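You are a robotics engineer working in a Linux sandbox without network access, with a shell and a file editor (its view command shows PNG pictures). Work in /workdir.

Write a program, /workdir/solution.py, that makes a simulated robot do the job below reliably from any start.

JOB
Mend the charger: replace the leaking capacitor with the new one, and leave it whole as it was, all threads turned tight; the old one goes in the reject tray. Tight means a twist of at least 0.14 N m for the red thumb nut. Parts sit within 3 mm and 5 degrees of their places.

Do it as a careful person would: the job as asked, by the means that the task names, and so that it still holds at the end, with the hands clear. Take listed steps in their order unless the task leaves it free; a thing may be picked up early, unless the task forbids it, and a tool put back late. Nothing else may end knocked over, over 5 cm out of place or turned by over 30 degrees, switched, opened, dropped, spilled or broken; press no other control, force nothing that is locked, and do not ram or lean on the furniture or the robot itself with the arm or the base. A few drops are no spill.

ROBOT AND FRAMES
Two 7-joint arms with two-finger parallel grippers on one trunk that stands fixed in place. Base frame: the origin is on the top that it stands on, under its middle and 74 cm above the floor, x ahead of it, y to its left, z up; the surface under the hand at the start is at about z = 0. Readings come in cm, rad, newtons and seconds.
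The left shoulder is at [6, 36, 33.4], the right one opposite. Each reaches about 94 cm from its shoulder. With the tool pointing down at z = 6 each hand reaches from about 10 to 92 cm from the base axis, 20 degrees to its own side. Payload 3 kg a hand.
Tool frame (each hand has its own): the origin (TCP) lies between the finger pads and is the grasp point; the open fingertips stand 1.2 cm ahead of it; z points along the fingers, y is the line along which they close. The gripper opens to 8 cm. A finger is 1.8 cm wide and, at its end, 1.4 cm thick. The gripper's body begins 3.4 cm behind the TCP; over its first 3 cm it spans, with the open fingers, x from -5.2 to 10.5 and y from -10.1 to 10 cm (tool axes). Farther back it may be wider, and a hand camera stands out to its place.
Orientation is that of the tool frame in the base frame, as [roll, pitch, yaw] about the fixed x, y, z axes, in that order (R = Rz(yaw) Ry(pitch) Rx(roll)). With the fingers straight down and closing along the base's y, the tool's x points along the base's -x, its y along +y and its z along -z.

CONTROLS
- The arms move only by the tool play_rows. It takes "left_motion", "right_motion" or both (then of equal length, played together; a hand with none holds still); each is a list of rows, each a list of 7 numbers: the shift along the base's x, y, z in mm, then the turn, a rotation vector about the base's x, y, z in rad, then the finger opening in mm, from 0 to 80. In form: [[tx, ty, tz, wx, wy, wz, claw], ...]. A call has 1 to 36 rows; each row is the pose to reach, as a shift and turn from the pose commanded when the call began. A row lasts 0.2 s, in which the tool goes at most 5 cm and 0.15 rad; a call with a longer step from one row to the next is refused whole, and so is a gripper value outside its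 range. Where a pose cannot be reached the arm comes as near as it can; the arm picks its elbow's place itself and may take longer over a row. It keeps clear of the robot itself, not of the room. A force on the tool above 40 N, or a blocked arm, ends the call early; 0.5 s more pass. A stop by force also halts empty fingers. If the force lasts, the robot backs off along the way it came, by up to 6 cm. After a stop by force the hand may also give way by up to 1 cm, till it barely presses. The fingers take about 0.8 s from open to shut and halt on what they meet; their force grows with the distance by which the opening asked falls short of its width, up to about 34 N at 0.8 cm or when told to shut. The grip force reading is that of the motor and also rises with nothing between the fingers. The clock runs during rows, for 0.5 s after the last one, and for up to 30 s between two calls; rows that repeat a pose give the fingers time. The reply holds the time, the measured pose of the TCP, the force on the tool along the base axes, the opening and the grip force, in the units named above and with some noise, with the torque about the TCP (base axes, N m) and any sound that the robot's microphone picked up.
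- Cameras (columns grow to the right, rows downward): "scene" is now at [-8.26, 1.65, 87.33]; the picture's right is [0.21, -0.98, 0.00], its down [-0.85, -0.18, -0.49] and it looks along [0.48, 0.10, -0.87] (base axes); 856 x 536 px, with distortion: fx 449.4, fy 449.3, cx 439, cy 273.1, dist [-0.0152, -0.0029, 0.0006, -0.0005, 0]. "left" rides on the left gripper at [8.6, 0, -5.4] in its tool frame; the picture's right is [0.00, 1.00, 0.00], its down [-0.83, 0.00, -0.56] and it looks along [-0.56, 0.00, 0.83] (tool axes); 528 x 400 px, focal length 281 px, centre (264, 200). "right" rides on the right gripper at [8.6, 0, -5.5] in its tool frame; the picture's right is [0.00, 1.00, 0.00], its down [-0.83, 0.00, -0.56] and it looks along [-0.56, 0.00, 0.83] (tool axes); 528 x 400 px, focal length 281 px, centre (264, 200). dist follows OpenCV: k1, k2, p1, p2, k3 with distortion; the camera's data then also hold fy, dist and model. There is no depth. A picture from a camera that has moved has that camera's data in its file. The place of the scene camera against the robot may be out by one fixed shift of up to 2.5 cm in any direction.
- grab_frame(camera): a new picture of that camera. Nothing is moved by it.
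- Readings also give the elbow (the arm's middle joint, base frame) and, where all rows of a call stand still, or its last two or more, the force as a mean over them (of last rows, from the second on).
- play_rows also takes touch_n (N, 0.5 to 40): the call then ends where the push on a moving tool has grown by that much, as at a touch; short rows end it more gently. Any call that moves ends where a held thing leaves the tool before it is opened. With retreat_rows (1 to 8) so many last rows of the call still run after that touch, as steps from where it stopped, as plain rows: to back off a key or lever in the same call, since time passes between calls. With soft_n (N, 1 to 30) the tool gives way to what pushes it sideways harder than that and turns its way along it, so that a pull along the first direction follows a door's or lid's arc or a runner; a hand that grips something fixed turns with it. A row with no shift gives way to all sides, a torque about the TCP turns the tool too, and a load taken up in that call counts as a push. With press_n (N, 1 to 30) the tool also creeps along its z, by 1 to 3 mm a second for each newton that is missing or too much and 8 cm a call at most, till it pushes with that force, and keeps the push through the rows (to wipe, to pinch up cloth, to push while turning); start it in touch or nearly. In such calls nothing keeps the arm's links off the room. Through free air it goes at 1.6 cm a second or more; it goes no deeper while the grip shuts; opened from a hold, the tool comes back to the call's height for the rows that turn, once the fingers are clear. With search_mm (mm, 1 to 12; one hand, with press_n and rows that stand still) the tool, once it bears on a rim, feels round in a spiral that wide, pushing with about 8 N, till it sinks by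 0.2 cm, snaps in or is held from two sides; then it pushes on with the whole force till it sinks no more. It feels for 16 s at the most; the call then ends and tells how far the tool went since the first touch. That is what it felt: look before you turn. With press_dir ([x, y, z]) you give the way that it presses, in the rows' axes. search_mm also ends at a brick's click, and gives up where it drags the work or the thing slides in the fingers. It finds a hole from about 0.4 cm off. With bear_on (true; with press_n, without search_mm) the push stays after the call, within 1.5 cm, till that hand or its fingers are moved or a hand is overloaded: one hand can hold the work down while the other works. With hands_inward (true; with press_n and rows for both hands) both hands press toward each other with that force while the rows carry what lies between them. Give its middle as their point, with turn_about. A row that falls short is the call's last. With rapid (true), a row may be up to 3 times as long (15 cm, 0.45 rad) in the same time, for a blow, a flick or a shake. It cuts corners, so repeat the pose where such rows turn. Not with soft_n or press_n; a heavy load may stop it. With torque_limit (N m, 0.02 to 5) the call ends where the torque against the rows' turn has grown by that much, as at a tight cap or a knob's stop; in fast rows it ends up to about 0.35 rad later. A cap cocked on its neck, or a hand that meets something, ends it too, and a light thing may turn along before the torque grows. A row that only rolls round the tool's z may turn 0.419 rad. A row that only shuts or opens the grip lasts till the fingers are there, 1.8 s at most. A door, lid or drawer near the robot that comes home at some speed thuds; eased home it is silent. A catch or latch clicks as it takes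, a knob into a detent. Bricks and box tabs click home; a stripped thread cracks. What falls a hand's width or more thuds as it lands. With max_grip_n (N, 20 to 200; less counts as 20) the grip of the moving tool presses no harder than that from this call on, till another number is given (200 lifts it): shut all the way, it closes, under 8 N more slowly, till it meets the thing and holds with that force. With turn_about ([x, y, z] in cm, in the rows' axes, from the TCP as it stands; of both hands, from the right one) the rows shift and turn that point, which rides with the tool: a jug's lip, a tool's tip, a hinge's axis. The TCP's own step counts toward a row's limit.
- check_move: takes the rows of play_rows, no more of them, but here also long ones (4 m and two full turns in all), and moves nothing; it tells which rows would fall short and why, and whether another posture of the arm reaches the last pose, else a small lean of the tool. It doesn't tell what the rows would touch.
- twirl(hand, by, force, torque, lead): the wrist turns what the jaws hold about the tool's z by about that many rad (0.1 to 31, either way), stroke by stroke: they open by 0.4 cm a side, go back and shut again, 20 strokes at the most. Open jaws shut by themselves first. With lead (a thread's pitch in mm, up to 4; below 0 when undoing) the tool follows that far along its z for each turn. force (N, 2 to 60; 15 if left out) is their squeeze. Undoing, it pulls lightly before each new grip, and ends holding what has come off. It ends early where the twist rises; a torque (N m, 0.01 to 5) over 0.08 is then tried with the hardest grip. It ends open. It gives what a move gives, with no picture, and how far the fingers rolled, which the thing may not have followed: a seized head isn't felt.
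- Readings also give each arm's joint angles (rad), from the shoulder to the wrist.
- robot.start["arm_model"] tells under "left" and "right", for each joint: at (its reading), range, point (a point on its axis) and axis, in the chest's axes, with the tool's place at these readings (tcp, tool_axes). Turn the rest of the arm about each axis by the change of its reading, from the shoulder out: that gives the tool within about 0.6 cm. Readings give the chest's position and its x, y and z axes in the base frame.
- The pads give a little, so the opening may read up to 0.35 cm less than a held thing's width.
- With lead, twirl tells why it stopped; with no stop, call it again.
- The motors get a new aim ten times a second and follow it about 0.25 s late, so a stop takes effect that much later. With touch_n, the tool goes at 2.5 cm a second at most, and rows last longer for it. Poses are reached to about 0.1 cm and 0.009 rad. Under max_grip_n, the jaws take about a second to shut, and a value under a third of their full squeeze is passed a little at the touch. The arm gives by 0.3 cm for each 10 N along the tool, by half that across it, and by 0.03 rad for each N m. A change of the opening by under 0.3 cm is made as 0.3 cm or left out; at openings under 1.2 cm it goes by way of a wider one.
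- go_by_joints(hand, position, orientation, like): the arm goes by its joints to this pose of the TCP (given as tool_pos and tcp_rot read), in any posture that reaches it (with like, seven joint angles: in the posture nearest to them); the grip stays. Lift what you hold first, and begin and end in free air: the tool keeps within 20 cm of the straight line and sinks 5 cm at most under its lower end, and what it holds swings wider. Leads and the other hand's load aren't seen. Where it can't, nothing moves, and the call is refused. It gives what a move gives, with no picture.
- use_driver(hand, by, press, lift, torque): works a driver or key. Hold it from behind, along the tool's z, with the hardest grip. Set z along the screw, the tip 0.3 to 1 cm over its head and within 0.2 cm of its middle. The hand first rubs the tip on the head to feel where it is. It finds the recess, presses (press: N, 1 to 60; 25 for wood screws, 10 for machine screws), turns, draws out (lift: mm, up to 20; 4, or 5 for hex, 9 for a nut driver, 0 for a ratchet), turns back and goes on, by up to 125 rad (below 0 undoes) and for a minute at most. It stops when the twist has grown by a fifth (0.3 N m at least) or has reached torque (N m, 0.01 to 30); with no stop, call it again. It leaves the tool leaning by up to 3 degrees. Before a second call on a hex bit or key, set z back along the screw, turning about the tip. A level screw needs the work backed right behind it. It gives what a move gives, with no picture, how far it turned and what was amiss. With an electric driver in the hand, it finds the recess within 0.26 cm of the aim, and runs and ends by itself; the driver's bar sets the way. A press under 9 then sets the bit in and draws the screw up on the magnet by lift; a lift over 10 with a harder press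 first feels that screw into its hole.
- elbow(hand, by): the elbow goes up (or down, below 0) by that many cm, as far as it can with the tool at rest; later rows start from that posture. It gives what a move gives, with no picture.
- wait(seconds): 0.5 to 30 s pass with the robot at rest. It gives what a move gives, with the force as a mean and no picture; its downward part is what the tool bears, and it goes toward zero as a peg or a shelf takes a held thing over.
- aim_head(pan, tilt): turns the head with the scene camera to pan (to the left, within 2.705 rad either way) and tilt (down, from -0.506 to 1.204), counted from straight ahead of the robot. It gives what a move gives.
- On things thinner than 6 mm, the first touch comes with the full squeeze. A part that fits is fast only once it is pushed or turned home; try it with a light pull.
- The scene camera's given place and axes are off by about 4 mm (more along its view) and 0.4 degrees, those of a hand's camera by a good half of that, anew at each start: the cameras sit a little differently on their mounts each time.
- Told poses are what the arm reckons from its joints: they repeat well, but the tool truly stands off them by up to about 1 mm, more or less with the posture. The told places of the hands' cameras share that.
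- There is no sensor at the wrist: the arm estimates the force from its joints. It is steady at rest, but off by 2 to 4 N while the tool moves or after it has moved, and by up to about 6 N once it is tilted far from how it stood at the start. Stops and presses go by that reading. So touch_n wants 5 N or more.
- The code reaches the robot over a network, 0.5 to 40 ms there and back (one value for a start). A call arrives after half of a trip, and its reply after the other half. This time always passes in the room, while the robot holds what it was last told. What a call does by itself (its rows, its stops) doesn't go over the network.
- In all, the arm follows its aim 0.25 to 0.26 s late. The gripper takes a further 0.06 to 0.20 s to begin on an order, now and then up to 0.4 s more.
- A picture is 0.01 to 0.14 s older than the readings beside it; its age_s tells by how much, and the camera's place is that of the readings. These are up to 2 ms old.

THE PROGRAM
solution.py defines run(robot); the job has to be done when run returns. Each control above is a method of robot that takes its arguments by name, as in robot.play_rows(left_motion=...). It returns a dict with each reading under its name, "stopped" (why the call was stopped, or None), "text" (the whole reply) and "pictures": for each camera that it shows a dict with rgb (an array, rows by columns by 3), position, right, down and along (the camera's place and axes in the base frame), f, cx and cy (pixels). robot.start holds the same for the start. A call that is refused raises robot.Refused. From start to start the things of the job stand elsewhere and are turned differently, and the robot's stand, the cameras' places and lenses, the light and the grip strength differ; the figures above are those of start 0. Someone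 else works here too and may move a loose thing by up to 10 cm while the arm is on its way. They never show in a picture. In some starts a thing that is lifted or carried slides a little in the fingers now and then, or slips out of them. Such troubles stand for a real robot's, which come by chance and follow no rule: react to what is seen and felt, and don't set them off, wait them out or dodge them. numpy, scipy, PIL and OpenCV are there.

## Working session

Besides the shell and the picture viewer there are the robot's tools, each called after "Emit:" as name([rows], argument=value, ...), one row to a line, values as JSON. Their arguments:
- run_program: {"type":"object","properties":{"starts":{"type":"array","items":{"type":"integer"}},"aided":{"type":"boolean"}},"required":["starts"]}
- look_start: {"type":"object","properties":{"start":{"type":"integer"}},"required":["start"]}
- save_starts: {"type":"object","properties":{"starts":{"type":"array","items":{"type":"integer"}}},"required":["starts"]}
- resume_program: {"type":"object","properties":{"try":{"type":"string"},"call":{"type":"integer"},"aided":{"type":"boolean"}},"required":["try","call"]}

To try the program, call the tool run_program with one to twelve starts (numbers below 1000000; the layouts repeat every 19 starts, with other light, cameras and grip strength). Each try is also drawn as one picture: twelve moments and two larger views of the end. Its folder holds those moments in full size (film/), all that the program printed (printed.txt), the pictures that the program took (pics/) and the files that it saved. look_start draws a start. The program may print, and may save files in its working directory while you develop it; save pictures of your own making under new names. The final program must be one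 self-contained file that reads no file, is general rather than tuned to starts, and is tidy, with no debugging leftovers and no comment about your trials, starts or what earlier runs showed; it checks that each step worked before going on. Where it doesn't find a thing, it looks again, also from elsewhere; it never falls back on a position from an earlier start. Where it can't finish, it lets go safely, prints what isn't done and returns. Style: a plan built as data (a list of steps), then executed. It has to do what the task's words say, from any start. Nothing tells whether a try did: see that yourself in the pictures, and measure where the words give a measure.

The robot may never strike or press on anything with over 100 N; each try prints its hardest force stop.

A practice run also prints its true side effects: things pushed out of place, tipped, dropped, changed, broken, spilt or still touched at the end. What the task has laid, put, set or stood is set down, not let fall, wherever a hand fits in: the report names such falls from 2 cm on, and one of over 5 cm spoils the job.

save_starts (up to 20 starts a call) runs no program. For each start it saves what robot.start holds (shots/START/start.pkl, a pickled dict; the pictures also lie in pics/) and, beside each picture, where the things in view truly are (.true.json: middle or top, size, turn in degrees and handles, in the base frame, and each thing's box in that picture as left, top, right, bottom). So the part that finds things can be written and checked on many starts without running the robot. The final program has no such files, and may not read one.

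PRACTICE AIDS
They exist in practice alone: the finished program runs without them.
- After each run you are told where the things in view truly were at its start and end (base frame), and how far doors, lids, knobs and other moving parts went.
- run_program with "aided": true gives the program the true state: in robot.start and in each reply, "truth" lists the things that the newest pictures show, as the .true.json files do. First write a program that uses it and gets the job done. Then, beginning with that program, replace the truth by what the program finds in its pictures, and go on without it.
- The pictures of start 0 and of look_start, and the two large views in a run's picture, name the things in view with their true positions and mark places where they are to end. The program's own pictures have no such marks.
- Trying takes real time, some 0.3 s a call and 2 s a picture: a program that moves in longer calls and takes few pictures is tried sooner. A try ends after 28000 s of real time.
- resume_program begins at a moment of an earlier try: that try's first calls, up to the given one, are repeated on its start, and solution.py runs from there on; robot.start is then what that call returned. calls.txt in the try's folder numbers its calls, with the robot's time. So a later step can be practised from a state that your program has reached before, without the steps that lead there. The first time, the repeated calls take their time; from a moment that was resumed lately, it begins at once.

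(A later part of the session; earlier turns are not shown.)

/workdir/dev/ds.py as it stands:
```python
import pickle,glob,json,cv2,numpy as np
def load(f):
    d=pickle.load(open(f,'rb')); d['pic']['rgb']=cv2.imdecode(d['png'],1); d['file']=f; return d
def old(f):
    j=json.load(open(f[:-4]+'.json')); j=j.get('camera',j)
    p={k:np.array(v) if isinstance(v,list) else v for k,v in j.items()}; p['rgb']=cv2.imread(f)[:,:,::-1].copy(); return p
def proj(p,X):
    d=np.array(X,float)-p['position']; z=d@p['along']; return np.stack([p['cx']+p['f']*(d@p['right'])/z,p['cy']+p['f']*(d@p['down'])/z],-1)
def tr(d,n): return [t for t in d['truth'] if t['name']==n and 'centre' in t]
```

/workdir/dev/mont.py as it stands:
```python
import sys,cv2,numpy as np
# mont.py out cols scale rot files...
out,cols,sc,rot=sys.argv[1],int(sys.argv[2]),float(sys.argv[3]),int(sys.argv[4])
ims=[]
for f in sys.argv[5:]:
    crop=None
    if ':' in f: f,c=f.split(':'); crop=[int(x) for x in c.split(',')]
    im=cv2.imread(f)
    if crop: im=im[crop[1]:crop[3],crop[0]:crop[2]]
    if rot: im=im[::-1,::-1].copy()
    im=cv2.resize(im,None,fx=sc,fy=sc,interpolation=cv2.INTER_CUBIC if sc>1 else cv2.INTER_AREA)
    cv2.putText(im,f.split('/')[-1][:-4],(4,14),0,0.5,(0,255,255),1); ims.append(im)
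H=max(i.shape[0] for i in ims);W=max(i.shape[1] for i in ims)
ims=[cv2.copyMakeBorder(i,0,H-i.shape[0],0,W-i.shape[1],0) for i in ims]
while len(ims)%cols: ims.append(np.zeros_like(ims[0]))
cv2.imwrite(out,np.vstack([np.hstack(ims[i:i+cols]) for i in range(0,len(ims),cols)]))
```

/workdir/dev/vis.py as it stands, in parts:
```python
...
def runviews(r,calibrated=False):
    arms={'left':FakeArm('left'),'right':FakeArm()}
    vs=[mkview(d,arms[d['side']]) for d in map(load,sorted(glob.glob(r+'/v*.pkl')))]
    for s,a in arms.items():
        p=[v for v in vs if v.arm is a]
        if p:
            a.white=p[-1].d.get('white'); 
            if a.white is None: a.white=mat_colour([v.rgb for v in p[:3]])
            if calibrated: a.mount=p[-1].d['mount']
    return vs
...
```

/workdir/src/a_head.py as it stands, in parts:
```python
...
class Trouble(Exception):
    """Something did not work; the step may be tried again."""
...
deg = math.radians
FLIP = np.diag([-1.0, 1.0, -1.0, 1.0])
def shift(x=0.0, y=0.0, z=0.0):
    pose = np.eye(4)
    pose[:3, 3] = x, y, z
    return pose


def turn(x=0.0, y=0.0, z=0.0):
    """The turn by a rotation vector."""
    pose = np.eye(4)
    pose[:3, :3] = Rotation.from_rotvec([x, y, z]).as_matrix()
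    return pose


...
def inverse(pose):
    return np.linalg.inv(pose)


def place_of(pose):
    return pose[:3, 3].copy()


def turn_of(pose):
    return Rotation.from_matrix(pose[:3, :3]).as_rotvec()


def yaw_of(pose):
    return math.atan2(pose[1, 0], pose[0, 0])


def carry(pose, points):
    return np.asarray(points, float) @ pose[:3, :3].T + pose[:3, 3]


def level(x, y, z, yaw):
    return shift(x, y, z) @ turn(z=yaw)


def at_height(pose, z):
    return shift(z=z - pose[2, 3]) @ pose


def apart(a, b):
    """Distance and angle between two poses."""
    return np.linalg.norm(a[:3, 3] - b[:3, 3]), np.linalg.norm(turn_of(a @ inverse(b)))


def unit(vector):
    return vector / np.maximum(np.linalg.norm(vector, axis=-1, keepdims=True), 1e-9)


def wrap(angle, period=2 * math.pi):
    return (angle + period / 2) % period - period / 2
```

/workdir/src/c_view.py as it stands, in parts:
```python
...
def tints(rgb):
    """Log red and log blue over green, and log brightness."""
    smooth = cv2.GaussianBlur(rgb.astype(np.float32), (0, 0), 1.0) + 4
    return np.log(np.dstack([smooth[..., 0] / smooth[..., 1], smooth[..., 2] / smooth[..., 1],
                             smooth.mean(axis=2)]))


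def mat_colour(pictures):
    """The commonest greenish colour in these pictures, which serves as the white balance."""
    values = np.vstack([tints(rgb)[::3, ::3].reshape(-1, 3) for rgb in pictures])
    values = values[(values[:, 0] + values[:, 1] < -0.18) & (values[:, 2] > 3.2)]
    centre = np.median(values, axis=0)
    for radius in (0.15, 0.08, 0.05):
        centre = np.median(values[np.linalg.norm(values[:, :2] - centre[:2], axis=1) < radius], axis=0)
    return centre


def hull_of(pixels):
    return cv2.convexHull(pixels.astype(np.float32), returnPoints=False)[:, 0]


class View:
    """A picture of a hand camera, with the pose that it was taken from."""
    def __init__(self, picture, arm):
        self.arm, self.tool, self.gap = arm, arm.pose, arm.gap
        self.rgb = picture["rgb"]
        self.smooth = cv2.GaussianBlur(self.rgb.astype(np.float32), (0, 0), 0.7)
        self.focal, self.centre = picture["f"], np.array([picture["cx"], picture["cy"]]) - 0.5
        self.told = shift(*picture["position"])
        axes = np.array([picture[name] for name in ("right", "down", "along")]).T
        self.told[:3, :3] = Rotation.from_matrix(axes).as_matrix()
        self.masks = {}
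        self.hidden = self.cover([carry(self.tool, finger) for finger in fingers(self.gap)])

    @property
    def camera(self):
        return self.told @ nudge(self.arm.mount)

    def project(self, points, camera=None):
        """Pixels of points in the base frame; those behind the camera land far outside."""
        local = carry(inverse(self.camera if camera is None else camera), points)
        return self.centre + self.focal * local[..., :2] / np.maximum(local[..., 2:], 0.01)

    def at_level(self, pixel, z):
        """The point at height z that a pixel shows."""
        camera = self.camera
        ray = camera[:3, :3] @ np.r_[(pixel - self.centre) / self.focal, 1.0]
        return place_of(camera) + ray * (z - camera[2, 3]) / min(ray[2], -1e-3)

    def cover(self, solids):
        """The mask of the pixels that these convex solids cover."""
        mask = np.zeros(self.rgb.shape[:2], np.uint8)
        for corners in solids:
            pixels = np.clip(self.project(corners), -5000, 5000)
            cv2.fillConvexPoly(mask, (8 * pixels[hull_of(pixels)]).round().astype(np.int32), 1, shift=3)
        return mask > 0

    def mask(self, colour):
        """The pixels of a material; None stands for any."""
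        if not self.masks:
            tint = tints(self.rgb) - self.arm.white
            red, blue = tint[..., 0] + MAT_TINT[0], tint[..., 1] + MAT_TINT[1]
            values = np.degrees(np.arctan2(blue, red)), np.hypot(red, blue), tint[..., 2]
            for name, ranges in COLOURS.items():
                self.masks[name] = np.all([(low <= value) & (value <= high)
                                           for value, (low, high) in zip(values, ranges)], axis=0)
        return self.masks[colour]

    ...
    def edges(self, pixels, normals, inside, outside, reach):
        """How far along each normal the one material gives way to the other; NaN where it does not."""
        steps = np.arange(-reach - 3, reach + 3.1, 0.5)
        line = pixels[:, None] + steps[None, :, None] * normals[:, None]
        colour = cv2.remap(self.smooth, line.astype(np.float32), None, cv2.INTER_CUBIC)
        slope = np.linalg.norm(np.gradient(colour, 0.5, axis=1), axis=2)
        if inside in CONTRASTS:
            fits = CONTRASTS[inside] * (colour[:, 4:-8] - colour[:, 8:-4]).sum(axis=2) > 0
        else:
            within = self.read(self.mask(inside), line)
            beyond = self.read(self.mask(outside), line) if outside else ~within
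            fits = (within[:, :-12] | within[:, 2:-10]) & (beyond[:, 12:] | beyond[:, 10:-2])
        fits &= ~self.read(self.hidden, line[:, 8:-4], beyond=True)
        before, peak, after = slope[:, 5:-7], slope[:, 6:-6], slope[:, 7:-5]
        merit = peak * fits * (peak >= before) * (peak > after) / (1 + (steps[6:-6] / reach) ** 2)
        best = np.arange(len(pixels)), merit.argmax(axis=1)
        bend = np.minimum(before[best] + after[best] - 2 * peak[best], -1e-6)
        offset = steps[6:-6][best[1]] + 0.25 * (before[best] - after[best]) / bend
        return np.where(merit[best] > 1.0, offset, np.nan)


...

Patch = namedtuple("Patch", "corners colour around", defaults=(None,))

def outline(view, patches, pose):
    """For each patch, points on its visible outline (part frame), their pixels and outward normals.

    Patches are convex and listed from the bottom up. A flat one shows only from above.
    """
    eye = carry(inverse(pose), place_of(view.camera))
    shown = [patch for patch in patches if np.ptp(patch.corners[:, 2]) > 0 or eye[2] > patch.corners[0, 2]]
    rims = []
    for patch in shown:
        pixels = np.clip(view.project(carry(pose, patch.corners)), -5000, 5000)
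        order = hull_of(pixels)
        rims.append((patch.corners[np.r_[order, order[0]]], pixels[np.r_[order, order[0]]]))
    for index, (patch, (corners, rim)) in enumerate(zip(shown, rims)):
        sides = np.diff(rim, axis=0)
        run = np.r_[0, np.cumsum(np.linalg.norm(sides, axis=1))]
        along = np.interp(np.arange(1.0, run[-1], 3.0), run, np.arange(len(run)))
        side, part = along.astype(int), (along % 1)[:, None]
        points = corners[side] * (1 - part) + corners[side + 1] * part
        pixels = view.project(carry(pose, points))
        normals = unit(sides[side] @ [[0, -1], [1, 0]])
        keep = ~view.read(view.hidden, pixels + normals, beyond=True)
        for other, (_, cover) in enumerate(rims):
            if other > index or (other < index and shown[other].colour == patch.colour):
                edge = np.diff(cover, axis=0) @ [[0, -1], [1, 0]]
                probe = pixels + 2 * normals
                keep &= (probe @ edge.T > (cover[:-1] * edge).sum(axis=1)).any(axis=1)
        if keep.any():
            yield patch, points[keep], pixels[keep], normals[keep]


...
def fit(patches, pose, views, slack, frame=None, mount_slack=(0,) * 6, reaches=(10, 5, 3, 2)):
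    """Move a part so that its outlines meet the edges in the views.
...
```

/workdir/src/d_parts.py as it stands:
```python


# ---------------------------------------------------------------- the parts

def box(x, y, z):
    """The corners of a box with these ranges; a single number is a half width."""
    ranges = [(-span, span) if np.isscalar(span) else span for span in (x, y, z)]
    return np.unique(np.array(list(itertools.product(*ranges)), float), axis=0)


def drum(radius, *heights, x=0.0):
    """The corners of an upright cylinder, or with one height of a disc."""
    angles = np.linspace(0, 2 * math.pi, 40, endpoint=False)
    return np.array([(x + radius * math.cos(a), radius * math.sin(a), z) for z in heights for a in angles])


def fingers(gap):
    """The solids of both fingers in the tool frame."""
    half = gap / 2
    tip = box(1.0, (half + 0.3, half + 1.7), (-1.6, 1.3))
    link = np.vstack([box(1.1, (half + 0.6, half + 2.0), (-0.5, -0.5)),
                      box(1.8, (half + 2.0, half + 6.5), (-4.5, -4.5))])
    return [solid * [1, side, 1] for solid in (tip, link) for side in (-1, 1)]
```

View /tmp/m.png

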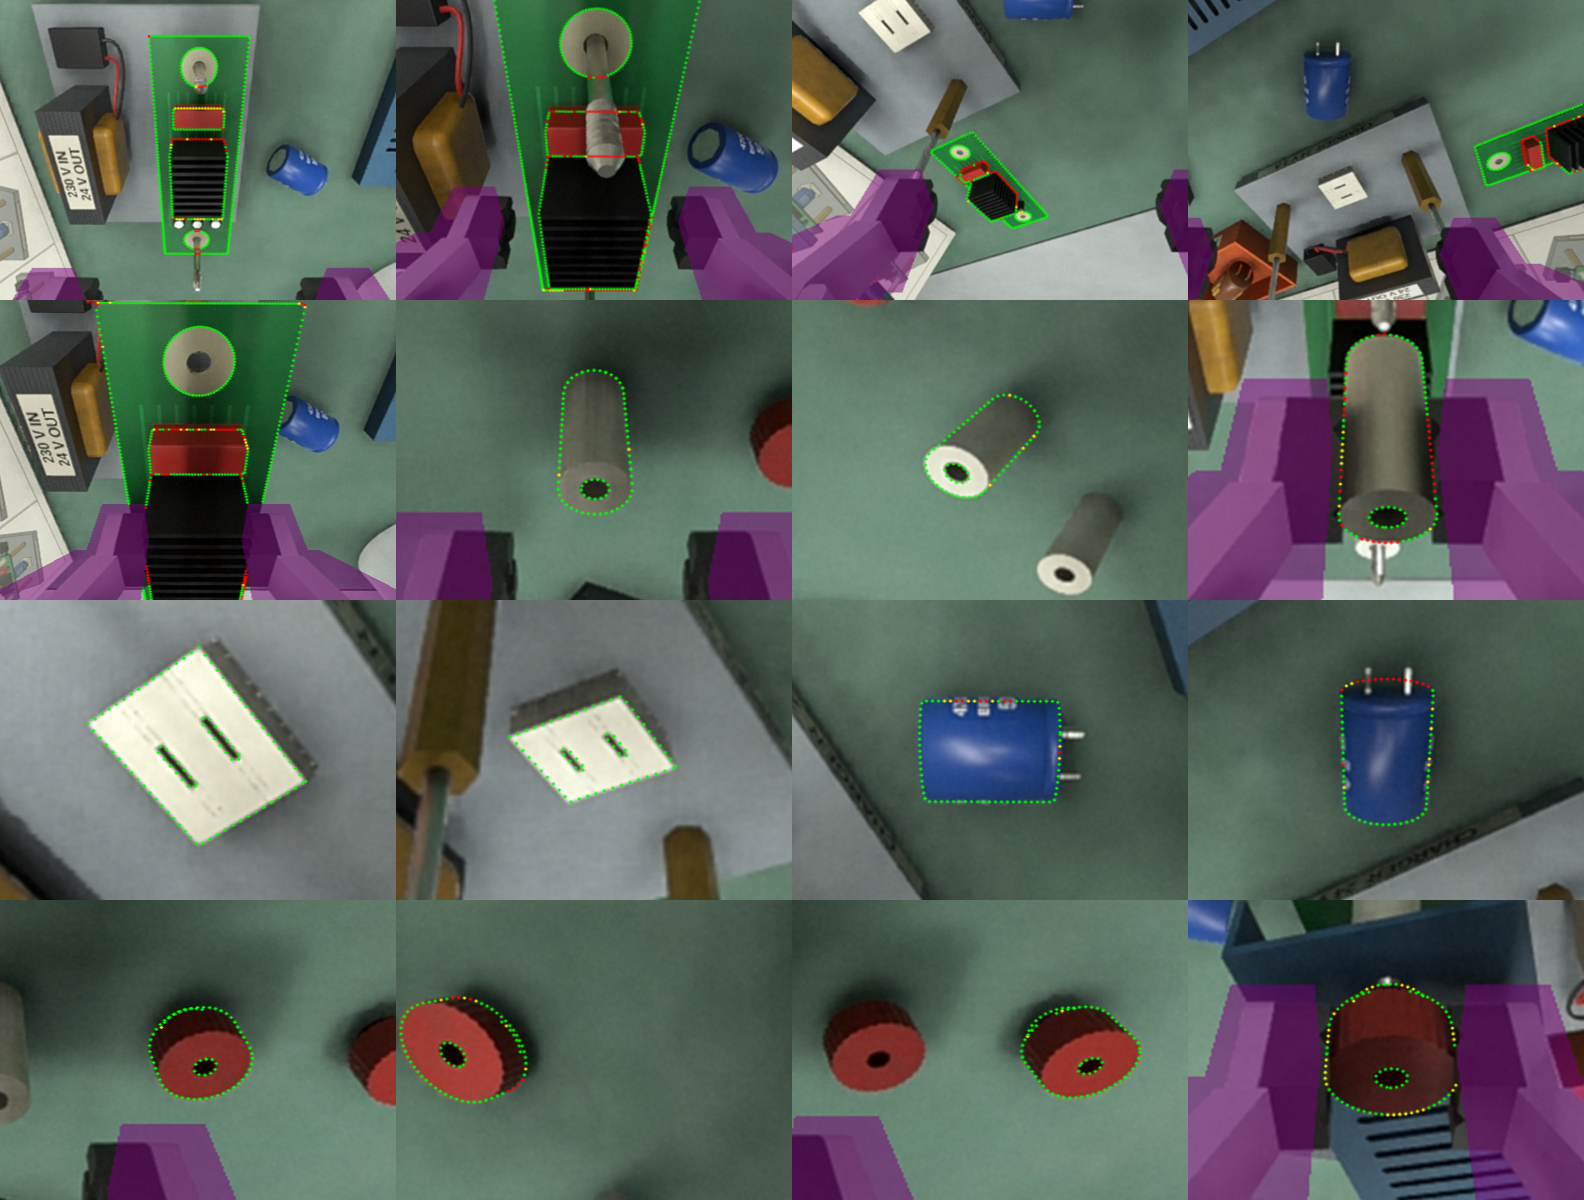

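```bash
cd /workdir
cat dev/e5.py; ls runs/016_start2/pics/*.png; python3 dev/mont.py /tmp/m.png 3 1 0 $(ls runs/016_start2/pics/*_left.png | tail -4) $(ls runs/016_start2/pics/*_right.png | tail -2)
```

```text
def run(robot):
    b=Bot(robot); L,Rr='left','right'
    KL,KR=Kin(robot.start,L),Kin(robot.start,Rr)
    def J(h,t=''):
        q=b.last[h+'_joint angles']; print(t,h,q,'sw %.0f'%math.degrees((KL if h==L else KR).swivel((KL if h==L else KR).fk(np.array(q))[2])))
    p=np.array([42,-22,28.]); R=Rz(D(60))@DOWN
    b.move(Rr,[42,-12,30]); q,c=KR.ik(p,R,D(25)); b.joints(Rr,p,R,like=[float(x) for x in q]); print(q); J(Rr)
    c=np.array([25,-8.4,1.5]); u=np.array([math.cos(D(135)),math.sin(D(135)),0]); R=Rz(D(-45))@DOWN
    g=c+u*0.85+[0,0,0.2]
    b.move(L,[42,30,28]); b.move(L,g+[0,0,16],R,gap=50); b.grab(L); b.move(L,g,hold=2); b.grab(L); b.move(L,gap=0); b.rep(L); b.move(L,g+[0,0,18]); b.grab(L); J(L)
    H=np.array([40,0,28.]); RL=Rz(D(-90))@Ry(D(-45))@DOWN; RR=Rz(D(90))@Ry(D(-45))@DOWN
    b.move(L,H,RL,hold=2); J(L); b.grab(L)
    G=H+RL[:,2]*0.2-RL[:,0]*2.6
    b.move(Rr,G-RR[:,2]*10,RR,gap=45); J(Rr); b.grab(Rr)
    b.move(Rr,G-RR[:,2]*4); b.grab(Rr)
    b.move(Rr,G,step=.5,check=False,hold=2); print(extra(b.last)); print(b.pose(Rr)[0]-G); b.sync(Rr); b.grab(Rr); b.grab(L)
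    b.move(Rr,gap=0); b.rep(Rr); b.rep(L)
    b.move(L,gap=50); b.move(L,H-RL[:,2]*1.5+RL[:,0]*1,step=1); b.grab(L); print(truth(robot.grab_frame(camera=Rr),'new'))
    b.move(L,H-RL[:,2]*2+RL[:,0]*5,step=1); b.grab(L)
    b.move(L,[36,30,26],Rz(D(-30))@DOWN); J(L)
    b.move(L,[28,60,22],Rz(D(30))@DOWN); J(L)
    b.move(Rr,[30,0,20],Rz(D(90))@DOWN); J(Rr); print(truth(robot.grab_frame(camera=Rr),'new'))
    b.move(Rr,[24,15,14]);  b.move(Rr,[24,15,10]); b.move(Rr,[31,15,10],touch_n=25,step=.3); b.rep(Rr); b.move(Rr,[24,15,10]); print(truth(robot.grab_frame(camera=Rr),'charger'))
runs/016_start2/pics/000_left.png
runs/016_start2/pics/000_right.png
runs/016_start2/pics/000_scene.png
runs/016_start2/pics/006_left.png
runs/016_start2/pics/009_left.png
runs/016_start2/pics/012_left.png
runs/016_start2/pics/015_left.png
runs/016_start2/pics/017_right.png
runs/016_start2/pics/019_right.png
runs/016_start2/pics/022_right.png
runs/016_start2/pics/023_left.png
runs/016_start2/pics/027_left.png
runs/016_start2/pics/028_right.png
runs/016_start2/pics/031_left.png
runs/016_start2/pics/036_right.png
runs/016_start2/pics/042_right.png
```

View /tmp/m.png

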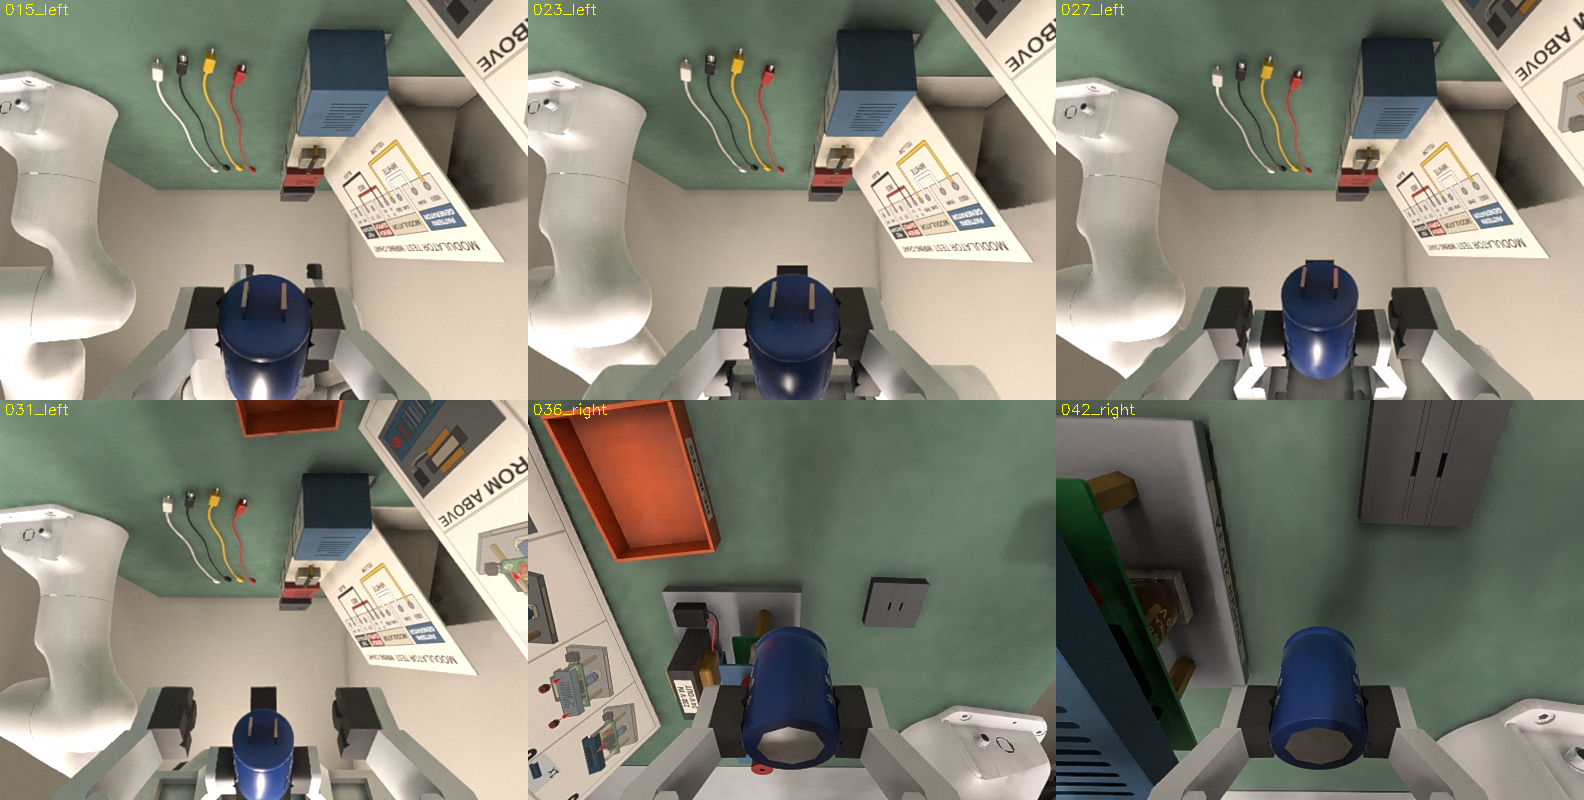

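```bash
cd /workdir && python3 -c "
import pickle
s=pickle.load(open('shots/0/start.pkl','rb'))
for k in ('left','right'): print(s['arm_model'][k]['range'], s['arm_model'][k]['point'][0])
print(s.keys())"
cat > src/b_arm.py <<'E'


# ---------------------------------------------------------------- arms

TRAVEL = 18.0       # height of the tool at which whatever it carries clears the charger


class Station:
    """The robot and its newest readings."""

    def __init__(self, robot):
        self.robot, self.readings = robot, robot.start

    def call(self, control, **arguments):
        try:
            reply = getattr(self.robot, control)(**arguments)
        except self.robot.Refused as refusal:
            raise Trouble(f"{control} was refused: {refusal}") from refusal
        self.readings = {**self.readings, **reply}
        return reply


class Arm:
    """One arm with its gripper and its camera."""

    def __init__(self, station, side, rest):
        model = station.readings["arm_model"][side]
        self.station, self.side, self.rest = station, side, rest
        self.shoulder = np.add(model["point"][0], station.readings["chest position"])
        self.outward = math.copysign(1.0, self.shoulder[1])
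        self.roll_middle = np.mean(model["range"][6])
        self.opening = min(8.0, self.gap)
        self.mount = np.zeros(6)    # how the camera truly sits against its told place
        self.white = None           # the mat's colour as this camera sees it
        self.load = None            # the part in the fingers

    def read(self, name):
        return np.array(self.station.readings[f"{self.side}_{name}"], float)

    @property
    def pose(self):
        pose = shift(*self.read("tool_pos"))
        pose[:3, :3] = Rotation.from_euler("xyz", self.read("tcp_rot")).as_matrix()
        return pose

    @property
    def gap(self):
        return float(self.read("finger_gap"))

    def look(self):
        picture = self.station.call("grab_frame", camera=self.side)["pictures"][self.side]
        if self.white is None:
            self.white = mat_colour(picture["rgb"])
        return View(picture, self)

    def bearing(self, pose):
        """The direction from the shoulder to the wrist of this tool pose."""
        wrist = carry(pose, [0, 0, -21]) - self.shoulder
        return math.atan2(wrist[1], wrist[0])

    def roll_at(self, pose):
        """The last joint's angle from its middle, with the tool pointing down at this pose."""
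        return wrap(self.bearing(pose) - yaw_of(pose @ FLIP) + self.outward * self.roll_middle)

    def covers(self, pose):
        """Whether a pose with the tool pointing down lies well inside the arm's range."""
        x, y, _ = place_of(pose)
        own, other = (math.hypot(x - self.shoulder[0], y - side * self.shoulder[1]) for side in (1, -1))
        return 30 < own < 76 and other > 18 and abs(self.roll_at(pose)) < 2.4

    def path(self, goals, stride):
        """Poses for rows through the goals, rolling the way that the wrist has room."""
        start, poses = self.pose, []
        roll = -self.outward * (self.read("joint angles")[6] - self.roll_middle)
        for goal in goals:
            axis = np.cross(start[:3, 2], goal[:3, 2])
            lean = math.atan2(np.linalg.norm(axis), start[:3, 2] @ goal[:3, 2])
            leaning = unit(axis) * lean
            twist = yaw_of(inverse(turn(*leaning) @ start) @ goal)
            roll += self.bearing(goal) - self.bearing(start)
            twist = wrap(roll + twist) - roll
            roll += twist
            way = place_of(goal) - place_of(start)
            count = math.ceil(max(np.linalg.norm(way) / stride, (lean + abs(twist)) / 0.14, 1))
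            for part in np.r_[np.arange(1, count + 1) / count, 1.0]:
                pose = turn(*(leaning * part)) @ start @ turn(z=twist * part)
                pose[:3, 3] = place_of(start) + way * part
                poses.append(pose)
            start = goal
        return poses

    def row(self, origin, pose):
        step = 10 * (place_of(pose) - place_of(origin))
        return [float(v) for v in (*step, *turn_of(pose @ inverse(origin)), 10 * self.opening)]

    def play(self, rows, **options):
        return self.station.call("play_rows", **{f"{self.side}_motion": rows}, **options)

    def move(self, *goals, stride=3.5, touch=None):
        """Go through the goals in straight lines. With touch, tell whether something was met."""
        origin, poses = self.pose, self.path(goals, stride)
        options = {"touch_n": touch} if touch else {}
        for first in range(0, len(poses), 36):
            batch = poses[first:first + 36]
            reply = self.play([self.row(origin, pose) for pose in batch], **options)
            if reply["stopped"] and touch:
                return True
            if reply["stopped"]:
                raise Trouble(f"the {self.side} hand was stopped: {reply['stopped']}")
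            distance, angle = apart(self.pose, batch[-1])
            if "out of reach" in reply["text"] and (distance > 0.5 or angle > 0.05):
                raise Trouble(f"the {self.side} hand cannot reach {place_of(batch[-1]).round()}")
            origin = batch[-1]
        return False

    def route(self, goal):
        """The way up, across and down to a goal."""
        start = self.pose
        height = max(TRAVEL, start[2, 3], goal[2, 3])
        corners = [at_height(pose, height) for pose in (start, goal) if pose[2, 3] < height - 0.5]
        return (*corners, goal)

    def fly(self, goal):
        self.move(*self.route(goal))

    def settle(self, goal):
        """Go to a goal nearby and take up what the joints' friction leaves of the move."""
        for _ in range(3):
            self.move(goal, stride=1.5)
            distance, angle = apart(self.pose, goal)
            if distance < 0.07 and angle < 0.008:
                return

    def can_reach(self, goal):
        origin, poses = self.pose, self.path(self.route(goal), 3.5)
        picked = np.linspace(0, len(poses) - 1, min(len(poses), 24)).round().astype(int)
        rows = [self.row(origin, poses[i]) for i in picked]
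        return "fall short" not in self.station.call("check_move", **{f"{self.side}_motion": rows})["text"]

    def grip(self, opening):
        """Set the opening and tell the gap that results."""
        self.opening = opening
        self.play([self.row(np.eye(4), np.eye(4))] * 2)
        return self.gap

    def twirl(self, by, **options):
        return self.station.call("twirl", hand=self.side, by=by, **options)
E
python3 - <<'E'
s=open('/workdir/src/c_view.py').read()
s=s.replace('''def mat_colour(pictures):
    """The commonest greenish colour in these pictures, which serves as the white balance."""
    values = np.vstack([tints(rgb)[::3, ::3].reshape(-1, 3) for rgb in pictures])
''','''def mat_colour(rgb):
    """The commonest greenish colour in a picture, which serves as the white balance."""
    values = tints(rgb).reshape(-1, 3)
''')
s=s.replace('''(colour[:, 4:-8] - colour[:, 8:-4]).sum(axis=2) > 0''','''(colour[:, 3:-9, 0] - colour[:, 9:-3, 0]) > 8''')
s=s.replace('''        if keep.any():''','''        if patch.colour and keep.any():''')
s=s.replace('''Patch = namedtuple("Patch", "corners colour around", defaults=(None,))''','''Patch = namedtuple("Patch", "corners colour around", defaults=(None, None))''')
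s=s.replace('''        self.hidden = self.cover([carry(self.tool, finger) for finger in fingers(self.gap)])
''','''        self.hidden = self.cover([carry(self.tool, finger) for finger in fingers(self.gap)])

    def ignoring(self, part):
        """This view without the pixels that a part covers."""
        grown = cv2.dilate(self.cover(part.solids).view(np.uint8), np.ones((15, 15), np.uint8))
        self.hidden = self.hidden | (grown > 0)
        return self
''')
s=s.replace('''        """The pixels of a material; None stands for any."""''','''        """The pixels of a material."""''')
open('/workdir/src/c_view.py','w').write(s)
s=open('/workdir/dev/vis.py').read()
s=s.replace("mat_colour([v.rgb for v in p[:3]])","mat_colour(p[0].rgb)")
open('/workdir/dev/vis.py','w').write(s)
E
cat >> src/d_parts.py <<'E'


def hand_points(opening):
    """Points on the underside of the hand in the tool frame, with some room to spare."""
    def grid(xs, ys, z):
        return [(x, y, z) for x in xs for y in ys]
    half = opening / 2
    return np.array(
        [point for side in (-1, 1) for out, z in ((0.0, 1.2), (1.0, 1.2), (1.9, 1.0), (3.0, -1.0), (4.5, -2.2))
         for point in grid((-1.2, 0, 1.2), [side * (half + out)], z)]
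        + grid((-2.4, -1.2, 0, 1.2, 2.4), np.linspace(-10.6, 10.6, 19), -3.0)
        + grid((-5.6, -4.6, -3.6), (-2, -1, 0, 1, 2), -4.1)
        + grid(np.linspace(7.2, 11.8, 5), (-1.9, -0.9, 0, 0.9, 1.9), -4.5))


# A part's frame has its origin in the middle of its foot, z up and x along its length. The
# charger's lies on the bench under the socket, with x along the line of the studs.
STUD, STUD_TOP, SOCKET_TOP = 5.8, 11.3, 2.45
UPRIGHT = np.eye(4)

Kind = namedtuple("Kind", "patches mark period rests grip width opening", defaults=(None,) * 3)
Kind.__doc__ = """The shape of a part and how it is handled.

mark: the colour by which it is spotted, and the patch that has it. period: the turn about z after
which it looks the same (0 if round). rests: the poses in which it can lie on the bench. grip: the
height of the grasp point above its foot. width, opening: the fingers' gap on it and before that.
"""


def on_its_side(radius, length):
    return shift(z=radius) @ turn(y=deg(90)) @ shift(z=-length / 2)


NUT = Kind(
    [Patch(drum(0.71, 0, 0.45), "red"), Patch(drum(1.08, 0.45, 1.36), "red"), Patch(drum(0.26, 1.37), "darker")],
    ("red", 1), 0, [UPRIGHT], grip=1.45, width=2.1, opening=4.0)
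GUARD = Kind(
    [Patch(box(7.4, sides, (0, 1.6)), "steel blue") for sides in ((-2.74, -2.54), (2.54, 2.74))]
    + [Patch(box(7.4, 2.74, (1.45, 1.6)), "steel blue")],
    ("steel blue", 2), math.pi, [UPRIGHT], grip=1.65, width=5.45, opening=8.0)
SLEEVE = Kind(
    [Patch(drum(0.75, 0, 3.2), "beige"), Patch(drum(0.285, 3.21), "darker")],
    ("beige", 0), 0, [UPRIGHT, on_its_side(0.75, 3.2)], grip=2.7, width=1.43, opening=3.6)
BOARD = Kind(
    [Patch(box(7.19, 2.39, (0, 0.16)), "green")]
    + [Patch(drum(0.9, 0.17, x=x), "beige", "green") for x in (-STUD, STUD)]
    + [Patch(box((-3.79, -2.97), 1.32, (0.16, 1.16)), "red"), Patch(box(2.04, 1.49, (0.16, 2.41)), "darker")],
    ("green", 0), 2 * math.pi, [UPRIGHT], grip=1.8, width=2.95, opening=5.0)
BLADES = [Patch(box(0.3, (y - 0.06, y + 0.06), (-0.7, 0)), "lighter") for y in (-0.6, 0.6)]
NEW_CAPACITOR = Kind(
    [Patch(drum(1.45, 0, 3.95), "blue")] + BLADES,
    ("blue", 0), math.pi, [on_its_side(1.5, 4.0)], grip=3.6, width=2.87, opening=5.0)
OLD_CAPACITOR = NEW_CAPACITOR._replace(patches=[Patch(drum(1.45, 0, 3.95), "orange")], mark=("orange", 0))
TRAY = Kind([Patch(box(5.5, 4.5, (0, 2.8)), "orange", "mat")], ("orange", 0), math.pi, [UPRIGHT])
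CHARGER = Kind(
    [Patch(box(8.45, (-10.14, 3.72), (0, 1.48)), "grey", "mat"),
     Patch(box(1.5, 1.5, (SOCKET_TOP, SOCKET_TOP)), "lighter"),
     Patch(box((-7.6, -5.4), (-9.2, -5.8), (1.5, 3.2))),
     Patch(box(2.4, (-9.9, -5.1), (2.5, 6.0))),
     Patch(box(3.9, (-8.7, -6.3), (1.5, 7.17))),
     Patch(box(2.47, (-8.31, -6.64), (7.18, 7.18)), "lighter")]
    + [Patch(drum(0.45, 1.5, 6.7, x=x)) for x in (-STUD, STUD)]
    + [Patch(drum(0.25, 6.7, STUD_TOP, x=x)) for x in (-STUD, STUD)],
    ("white", 5), 2 * math.pi, [UPRIGHT])

# What the charger is made of, from the bottom up, and where each part sits on it.
STACK = {
    "old capacitor": (OLD_CAPACITOR, shift(z=SOCKET_TOP)),
    "new capacitor": (NEW_CAPACITOR, shift(z=SOCKET_TOP)),
    "board": (BOARD, shift(z=6.7)),
    "first sleeve": (SLEEVE, shift(-STUD, 0, 6.86)),
    "second sleeve": (SLEEVE, shift(STUD, 0, 6.86)),
    "guard": (GUARD, shift(z=8.6)),
    "first nut": (NUT, shift(-STUD, 0, 10.23)),
    "second nut": (NUT, shift(STUD, 0, 10.23)),
}


class Part:
    """A thing of the job and what is known of where it is.

    It rides on a carrier (the charger or an arm) or else lies on the bench. offset is its pose on
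    the carrier or on the bench, and None while that is not known.
    """

    def __init__(self, name, kind, seat=None):
        self.name, self.kind, self.seat = name, kind, seat
        self.carrier, self.offset = None, None

    @property
    def pose(self):
        return self.offset if self.carrier is None else self.carrier.pose @ self.offset

    @property
    def solids(self):
        return [carry(self.pose, patch.corners) for patch in self.kind.patches]

    @property
    def middle(self):
        corners = np.vstack(self.solids)
        return (corners.min(axis=0) + corners.max(axis=0)) / 2

    def rides_on(self, carrier, pose):
        self.carrier = carrier
        self.offset = pose if carrier is None else inverse(carrier.pose) @ pose
E
cat > src/e_find.py <<'E'


# ---------------------------------------------------------------- spotting parts

ON_BENCH = (0.7, 0.7, 0, 0, 0, 0.15)


def footing(pose):
    """The level frame on the bench under a pose."""
    return shift(*place_of(pose)[:2])


def blobs(view, colour):
    """The convex outlines of the patches of a colour."""
    mask = (view.mask(colour) & ~view.hidden).view(np.uint8)
    mask = cv2.morphologyEx(mask, cv2.MORPH_OPEN, np.ones((2, 2), np.uint8))
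    contours, _ = cv2.findContours(mask, cv2.RETR_LIST, cv2.CHAIN_APPROX_SIMPLE)
    return [cv2.convexHull(contour)[:, 0].astype(np.float32) for contour in contours
            if cv2.contourArea(contour) > 40 and cv2.contourArea(contour, True) < 0]


def centroid(polygon):
    moments = cv2.moments(polygon)
    return np.array([moments["m10"], moments["m01"]]) / max(moments["m00"], 1e-6)


def guesses(view, kind, floor=0.0):
    """Rough poses in which a part would cover one of the blobs of its colour."""
    colour, index = kind.mark

    def shape(pose):
        pixels = np.clip(view.project(carry(pose, kind.patches[index].corners)), -5000, 5000)
        return pixels[hull_of(pixels)].astype(np.float32)

    for blob, rest in itertools.product(blobs(view, colour), kind.rests):
        middle = carry(rest, kind.patches[index].corners).mean(axis=0)
        spot, area = view.at_level(centroid(blob), floor + middle[2]), cv2.contourArea(blob)
        poses = [level(*spot, yaw) @ shift(*-middle) @ rest for yaw in np.arange(0, math.pi, deg(7.5))]
        if not (0.4 < area / max(cv2.contourArea(shape(poses[0])), 1.0) < 2.5 and np.linalg.norm(spot) < 80):
            continue
        common = np.array([cv2.intersectConvexConvex(blob, shape(pose))[0] for pose in poses])
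        overlap = common / (area + np.array([cv2.contourArea(shape(pose)) for pose in poses]) - common)
        if overlap.max() > 0.5:
            yield from with_ends_swapped(kind, poses[overlap.argmax()], spot)


def with_ends_swapped(kind, pose, middle):
    """A pose and, where that looks different, the same turned end for end."""
    yield pose
    if kind.period > math.pi or abs(pose[2, 2]) < 0.5:
        yield shift(*middle) @ turn(z=math.pi) @ shift(*-middle) @ pose
E
cat > /tmp/t.py <<'E'
exec(open('/workdir/dev/vis.py').read())
import time
for r in sorted(glob.glob('runs/01[78]_start*')):
    vs=runviews(r); print(r[5:],end=' ')
    allt={t['name']:t for v in vs for t in v.d['truth'] if 'centre' in t}
    for nm,kind in (('charger',CHARGER),('reject tray',TRAY),('new capacitor',NEW_CAPACITOR)):
        t=allt[nm]; s=''
        P=kind.patches
        if kind is CHARGER: P=P+[p._replace(corners=carry(se,p.corners)) for n,(k,se) in STACK.items() if n[:3]!='new' for p in k.patches]
        for v in vs[:3]:
            fs=sorted((fit(P,g,[v],ON_BENCH,footing(g)) for g in guesses(v,kind)),key=lambda f:-f.support)
            if fs:
                f=fs[0]; c=carry(f.pose,[0,-3.2,0] if kind is CHARGER else [0,0,1.65])
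                s+=' %.2f/%.2f(%.1f)'%(f.support,fs[1].support if len(fs)>1 else 0,np.linalg.norm(c[:2]-t['centre'][:2]))
            else: s+=' --------------'
        print('|',s,end='')
    print()
E
time python3 /tmp/t.py
```

```text
[[-2.86234, 2.86234], [-1.72788, 1.72788], [-2.86234, 2.86234], [0.10472, 3.03687], [-2.86234, 2.86234], [-0.57596, 3.12414], [-3.64774, 2.07694]] [6.0, 36.0, 0.0]
[[-2.86234, 2.86234], [-1.72788, 1.72788], [-2.86234, 2.86234], [0.10472, 3.03687], [-2.86234, 2.86234], [-0.57596, 3.12414], [-3.64774, 2.07694]] [6.0, -36.0, 0.0]
dict_keys(['stopped', 'text', 't', 'left_tool_pos', 'left_tcp_rot', 'left_contact_force', 'left_torque', 'left_finger_gap', 'left_finger_force', 'left_joint angles', 'left_elbow', 'right_tool_pos', 'right_tcp_rot', 'right_contact_force', 'right_torque', 'right_finger_gap', 'right_finger_force', 'right_joint angles', 'right_elbow', 'chest position', 'chest axes', 'head pan, tilt', 'pictures', 'arm_model'])
017_start0 |  0.06/0.06(5.1) 0.94/0.16(0.4) 0.79/0.56(0.4)|  0.86/0.00(0.4) -------------- 0.87/0.00(0.6)|  0.63/0.53(0.4) 0.83/0.69(0.5) 0.67/0.59(0.9)
017_start1 |  0.90/0.11(0.5) 0.74/0.16(0.4) 0.78/0.11(0.5)|  0.95/0.00(0.3) -------------- 0.67/0.00(0.1)|  0.61/0.58(0.4) -------------- 0.31/0.28(1.3)
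017_start2 |  0.81/0.16(0.3) 0.91/0.16(0.2) 0.03/0.00(12.4)|  0.79/0.00(0.2) -------------- 1.00/0.00(0.1)|  0.95/0.72(0.2) -------------- 0.69/0.64(0.1)
018_start10 |  0.95/0.18(0.2) 0.87/0.15(0.3) 0.64/0.21(0.1)|  0.85/0.00(0.0) -------------- 0.91/0.00(0.1)|  0.68/0.68(0.5) -------------- 0.74/0.59(0.1)
018_start13 |  0.84/0.23(0.3) 0.97/0.12(0.3) 0.80/0.20(0.3)|  0.97/0.00(0.3) -------------- 0.89/0.00(0.3)|  -------------- 0.62/0.49(0.4) --------------
018_start16 |  0.86/0.16(0.3) 0.55/0.18(0.1) 0.80/0.13(0.1)|  0.49/0.00(0.2) -------------- 0.75/0.00(0.5)|  0.55/0.46(0.3) 0.69/0.62(0.3) 0.62/0.59(0.6)
018_start17 |  0.77/0.16(0.3) 0.93/0.16(0.2) 0.10/0.05(6.8)|  0.94/0.00(0.2) -------------- 0.98/0.00(0.2)|  0.93/0.71(0.1) -------------- 0.84/0.62(0.0)
018_start3 |  0.90/0.11(0.6) 0.76/0.16(0.5) 0.80/0.14(0.5)|  0.97/0.00(0.4) -------------- 0.81/0.00(0.6)|  0.72/0.62(1.2) 0.31/0.26(1.2) 0.55/0.43(0.5)
018_start6 |  0.76/0.22(0.5) 0.88/0.20(0.3) 0.65/0.24(0.2)|  0.97/0.00(0.4) -------------- 0.97/0.00(0.3)|  -------------- 0.68/0.65(0.4) 0.69/0.66(0.4)
018_start7 |  0.09/0.07(2.9) 0.95/0.14(0.2) 0.79/0.55(0.3)|  0.83/0.00(0.3) -------------- 0.84/0.00(0.1)|  0.65/0.57(0.4) -------------- 0.68/0.38(0.3)
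real	0m27.497s
user	0m26.959s
sys	0m0.303s
```

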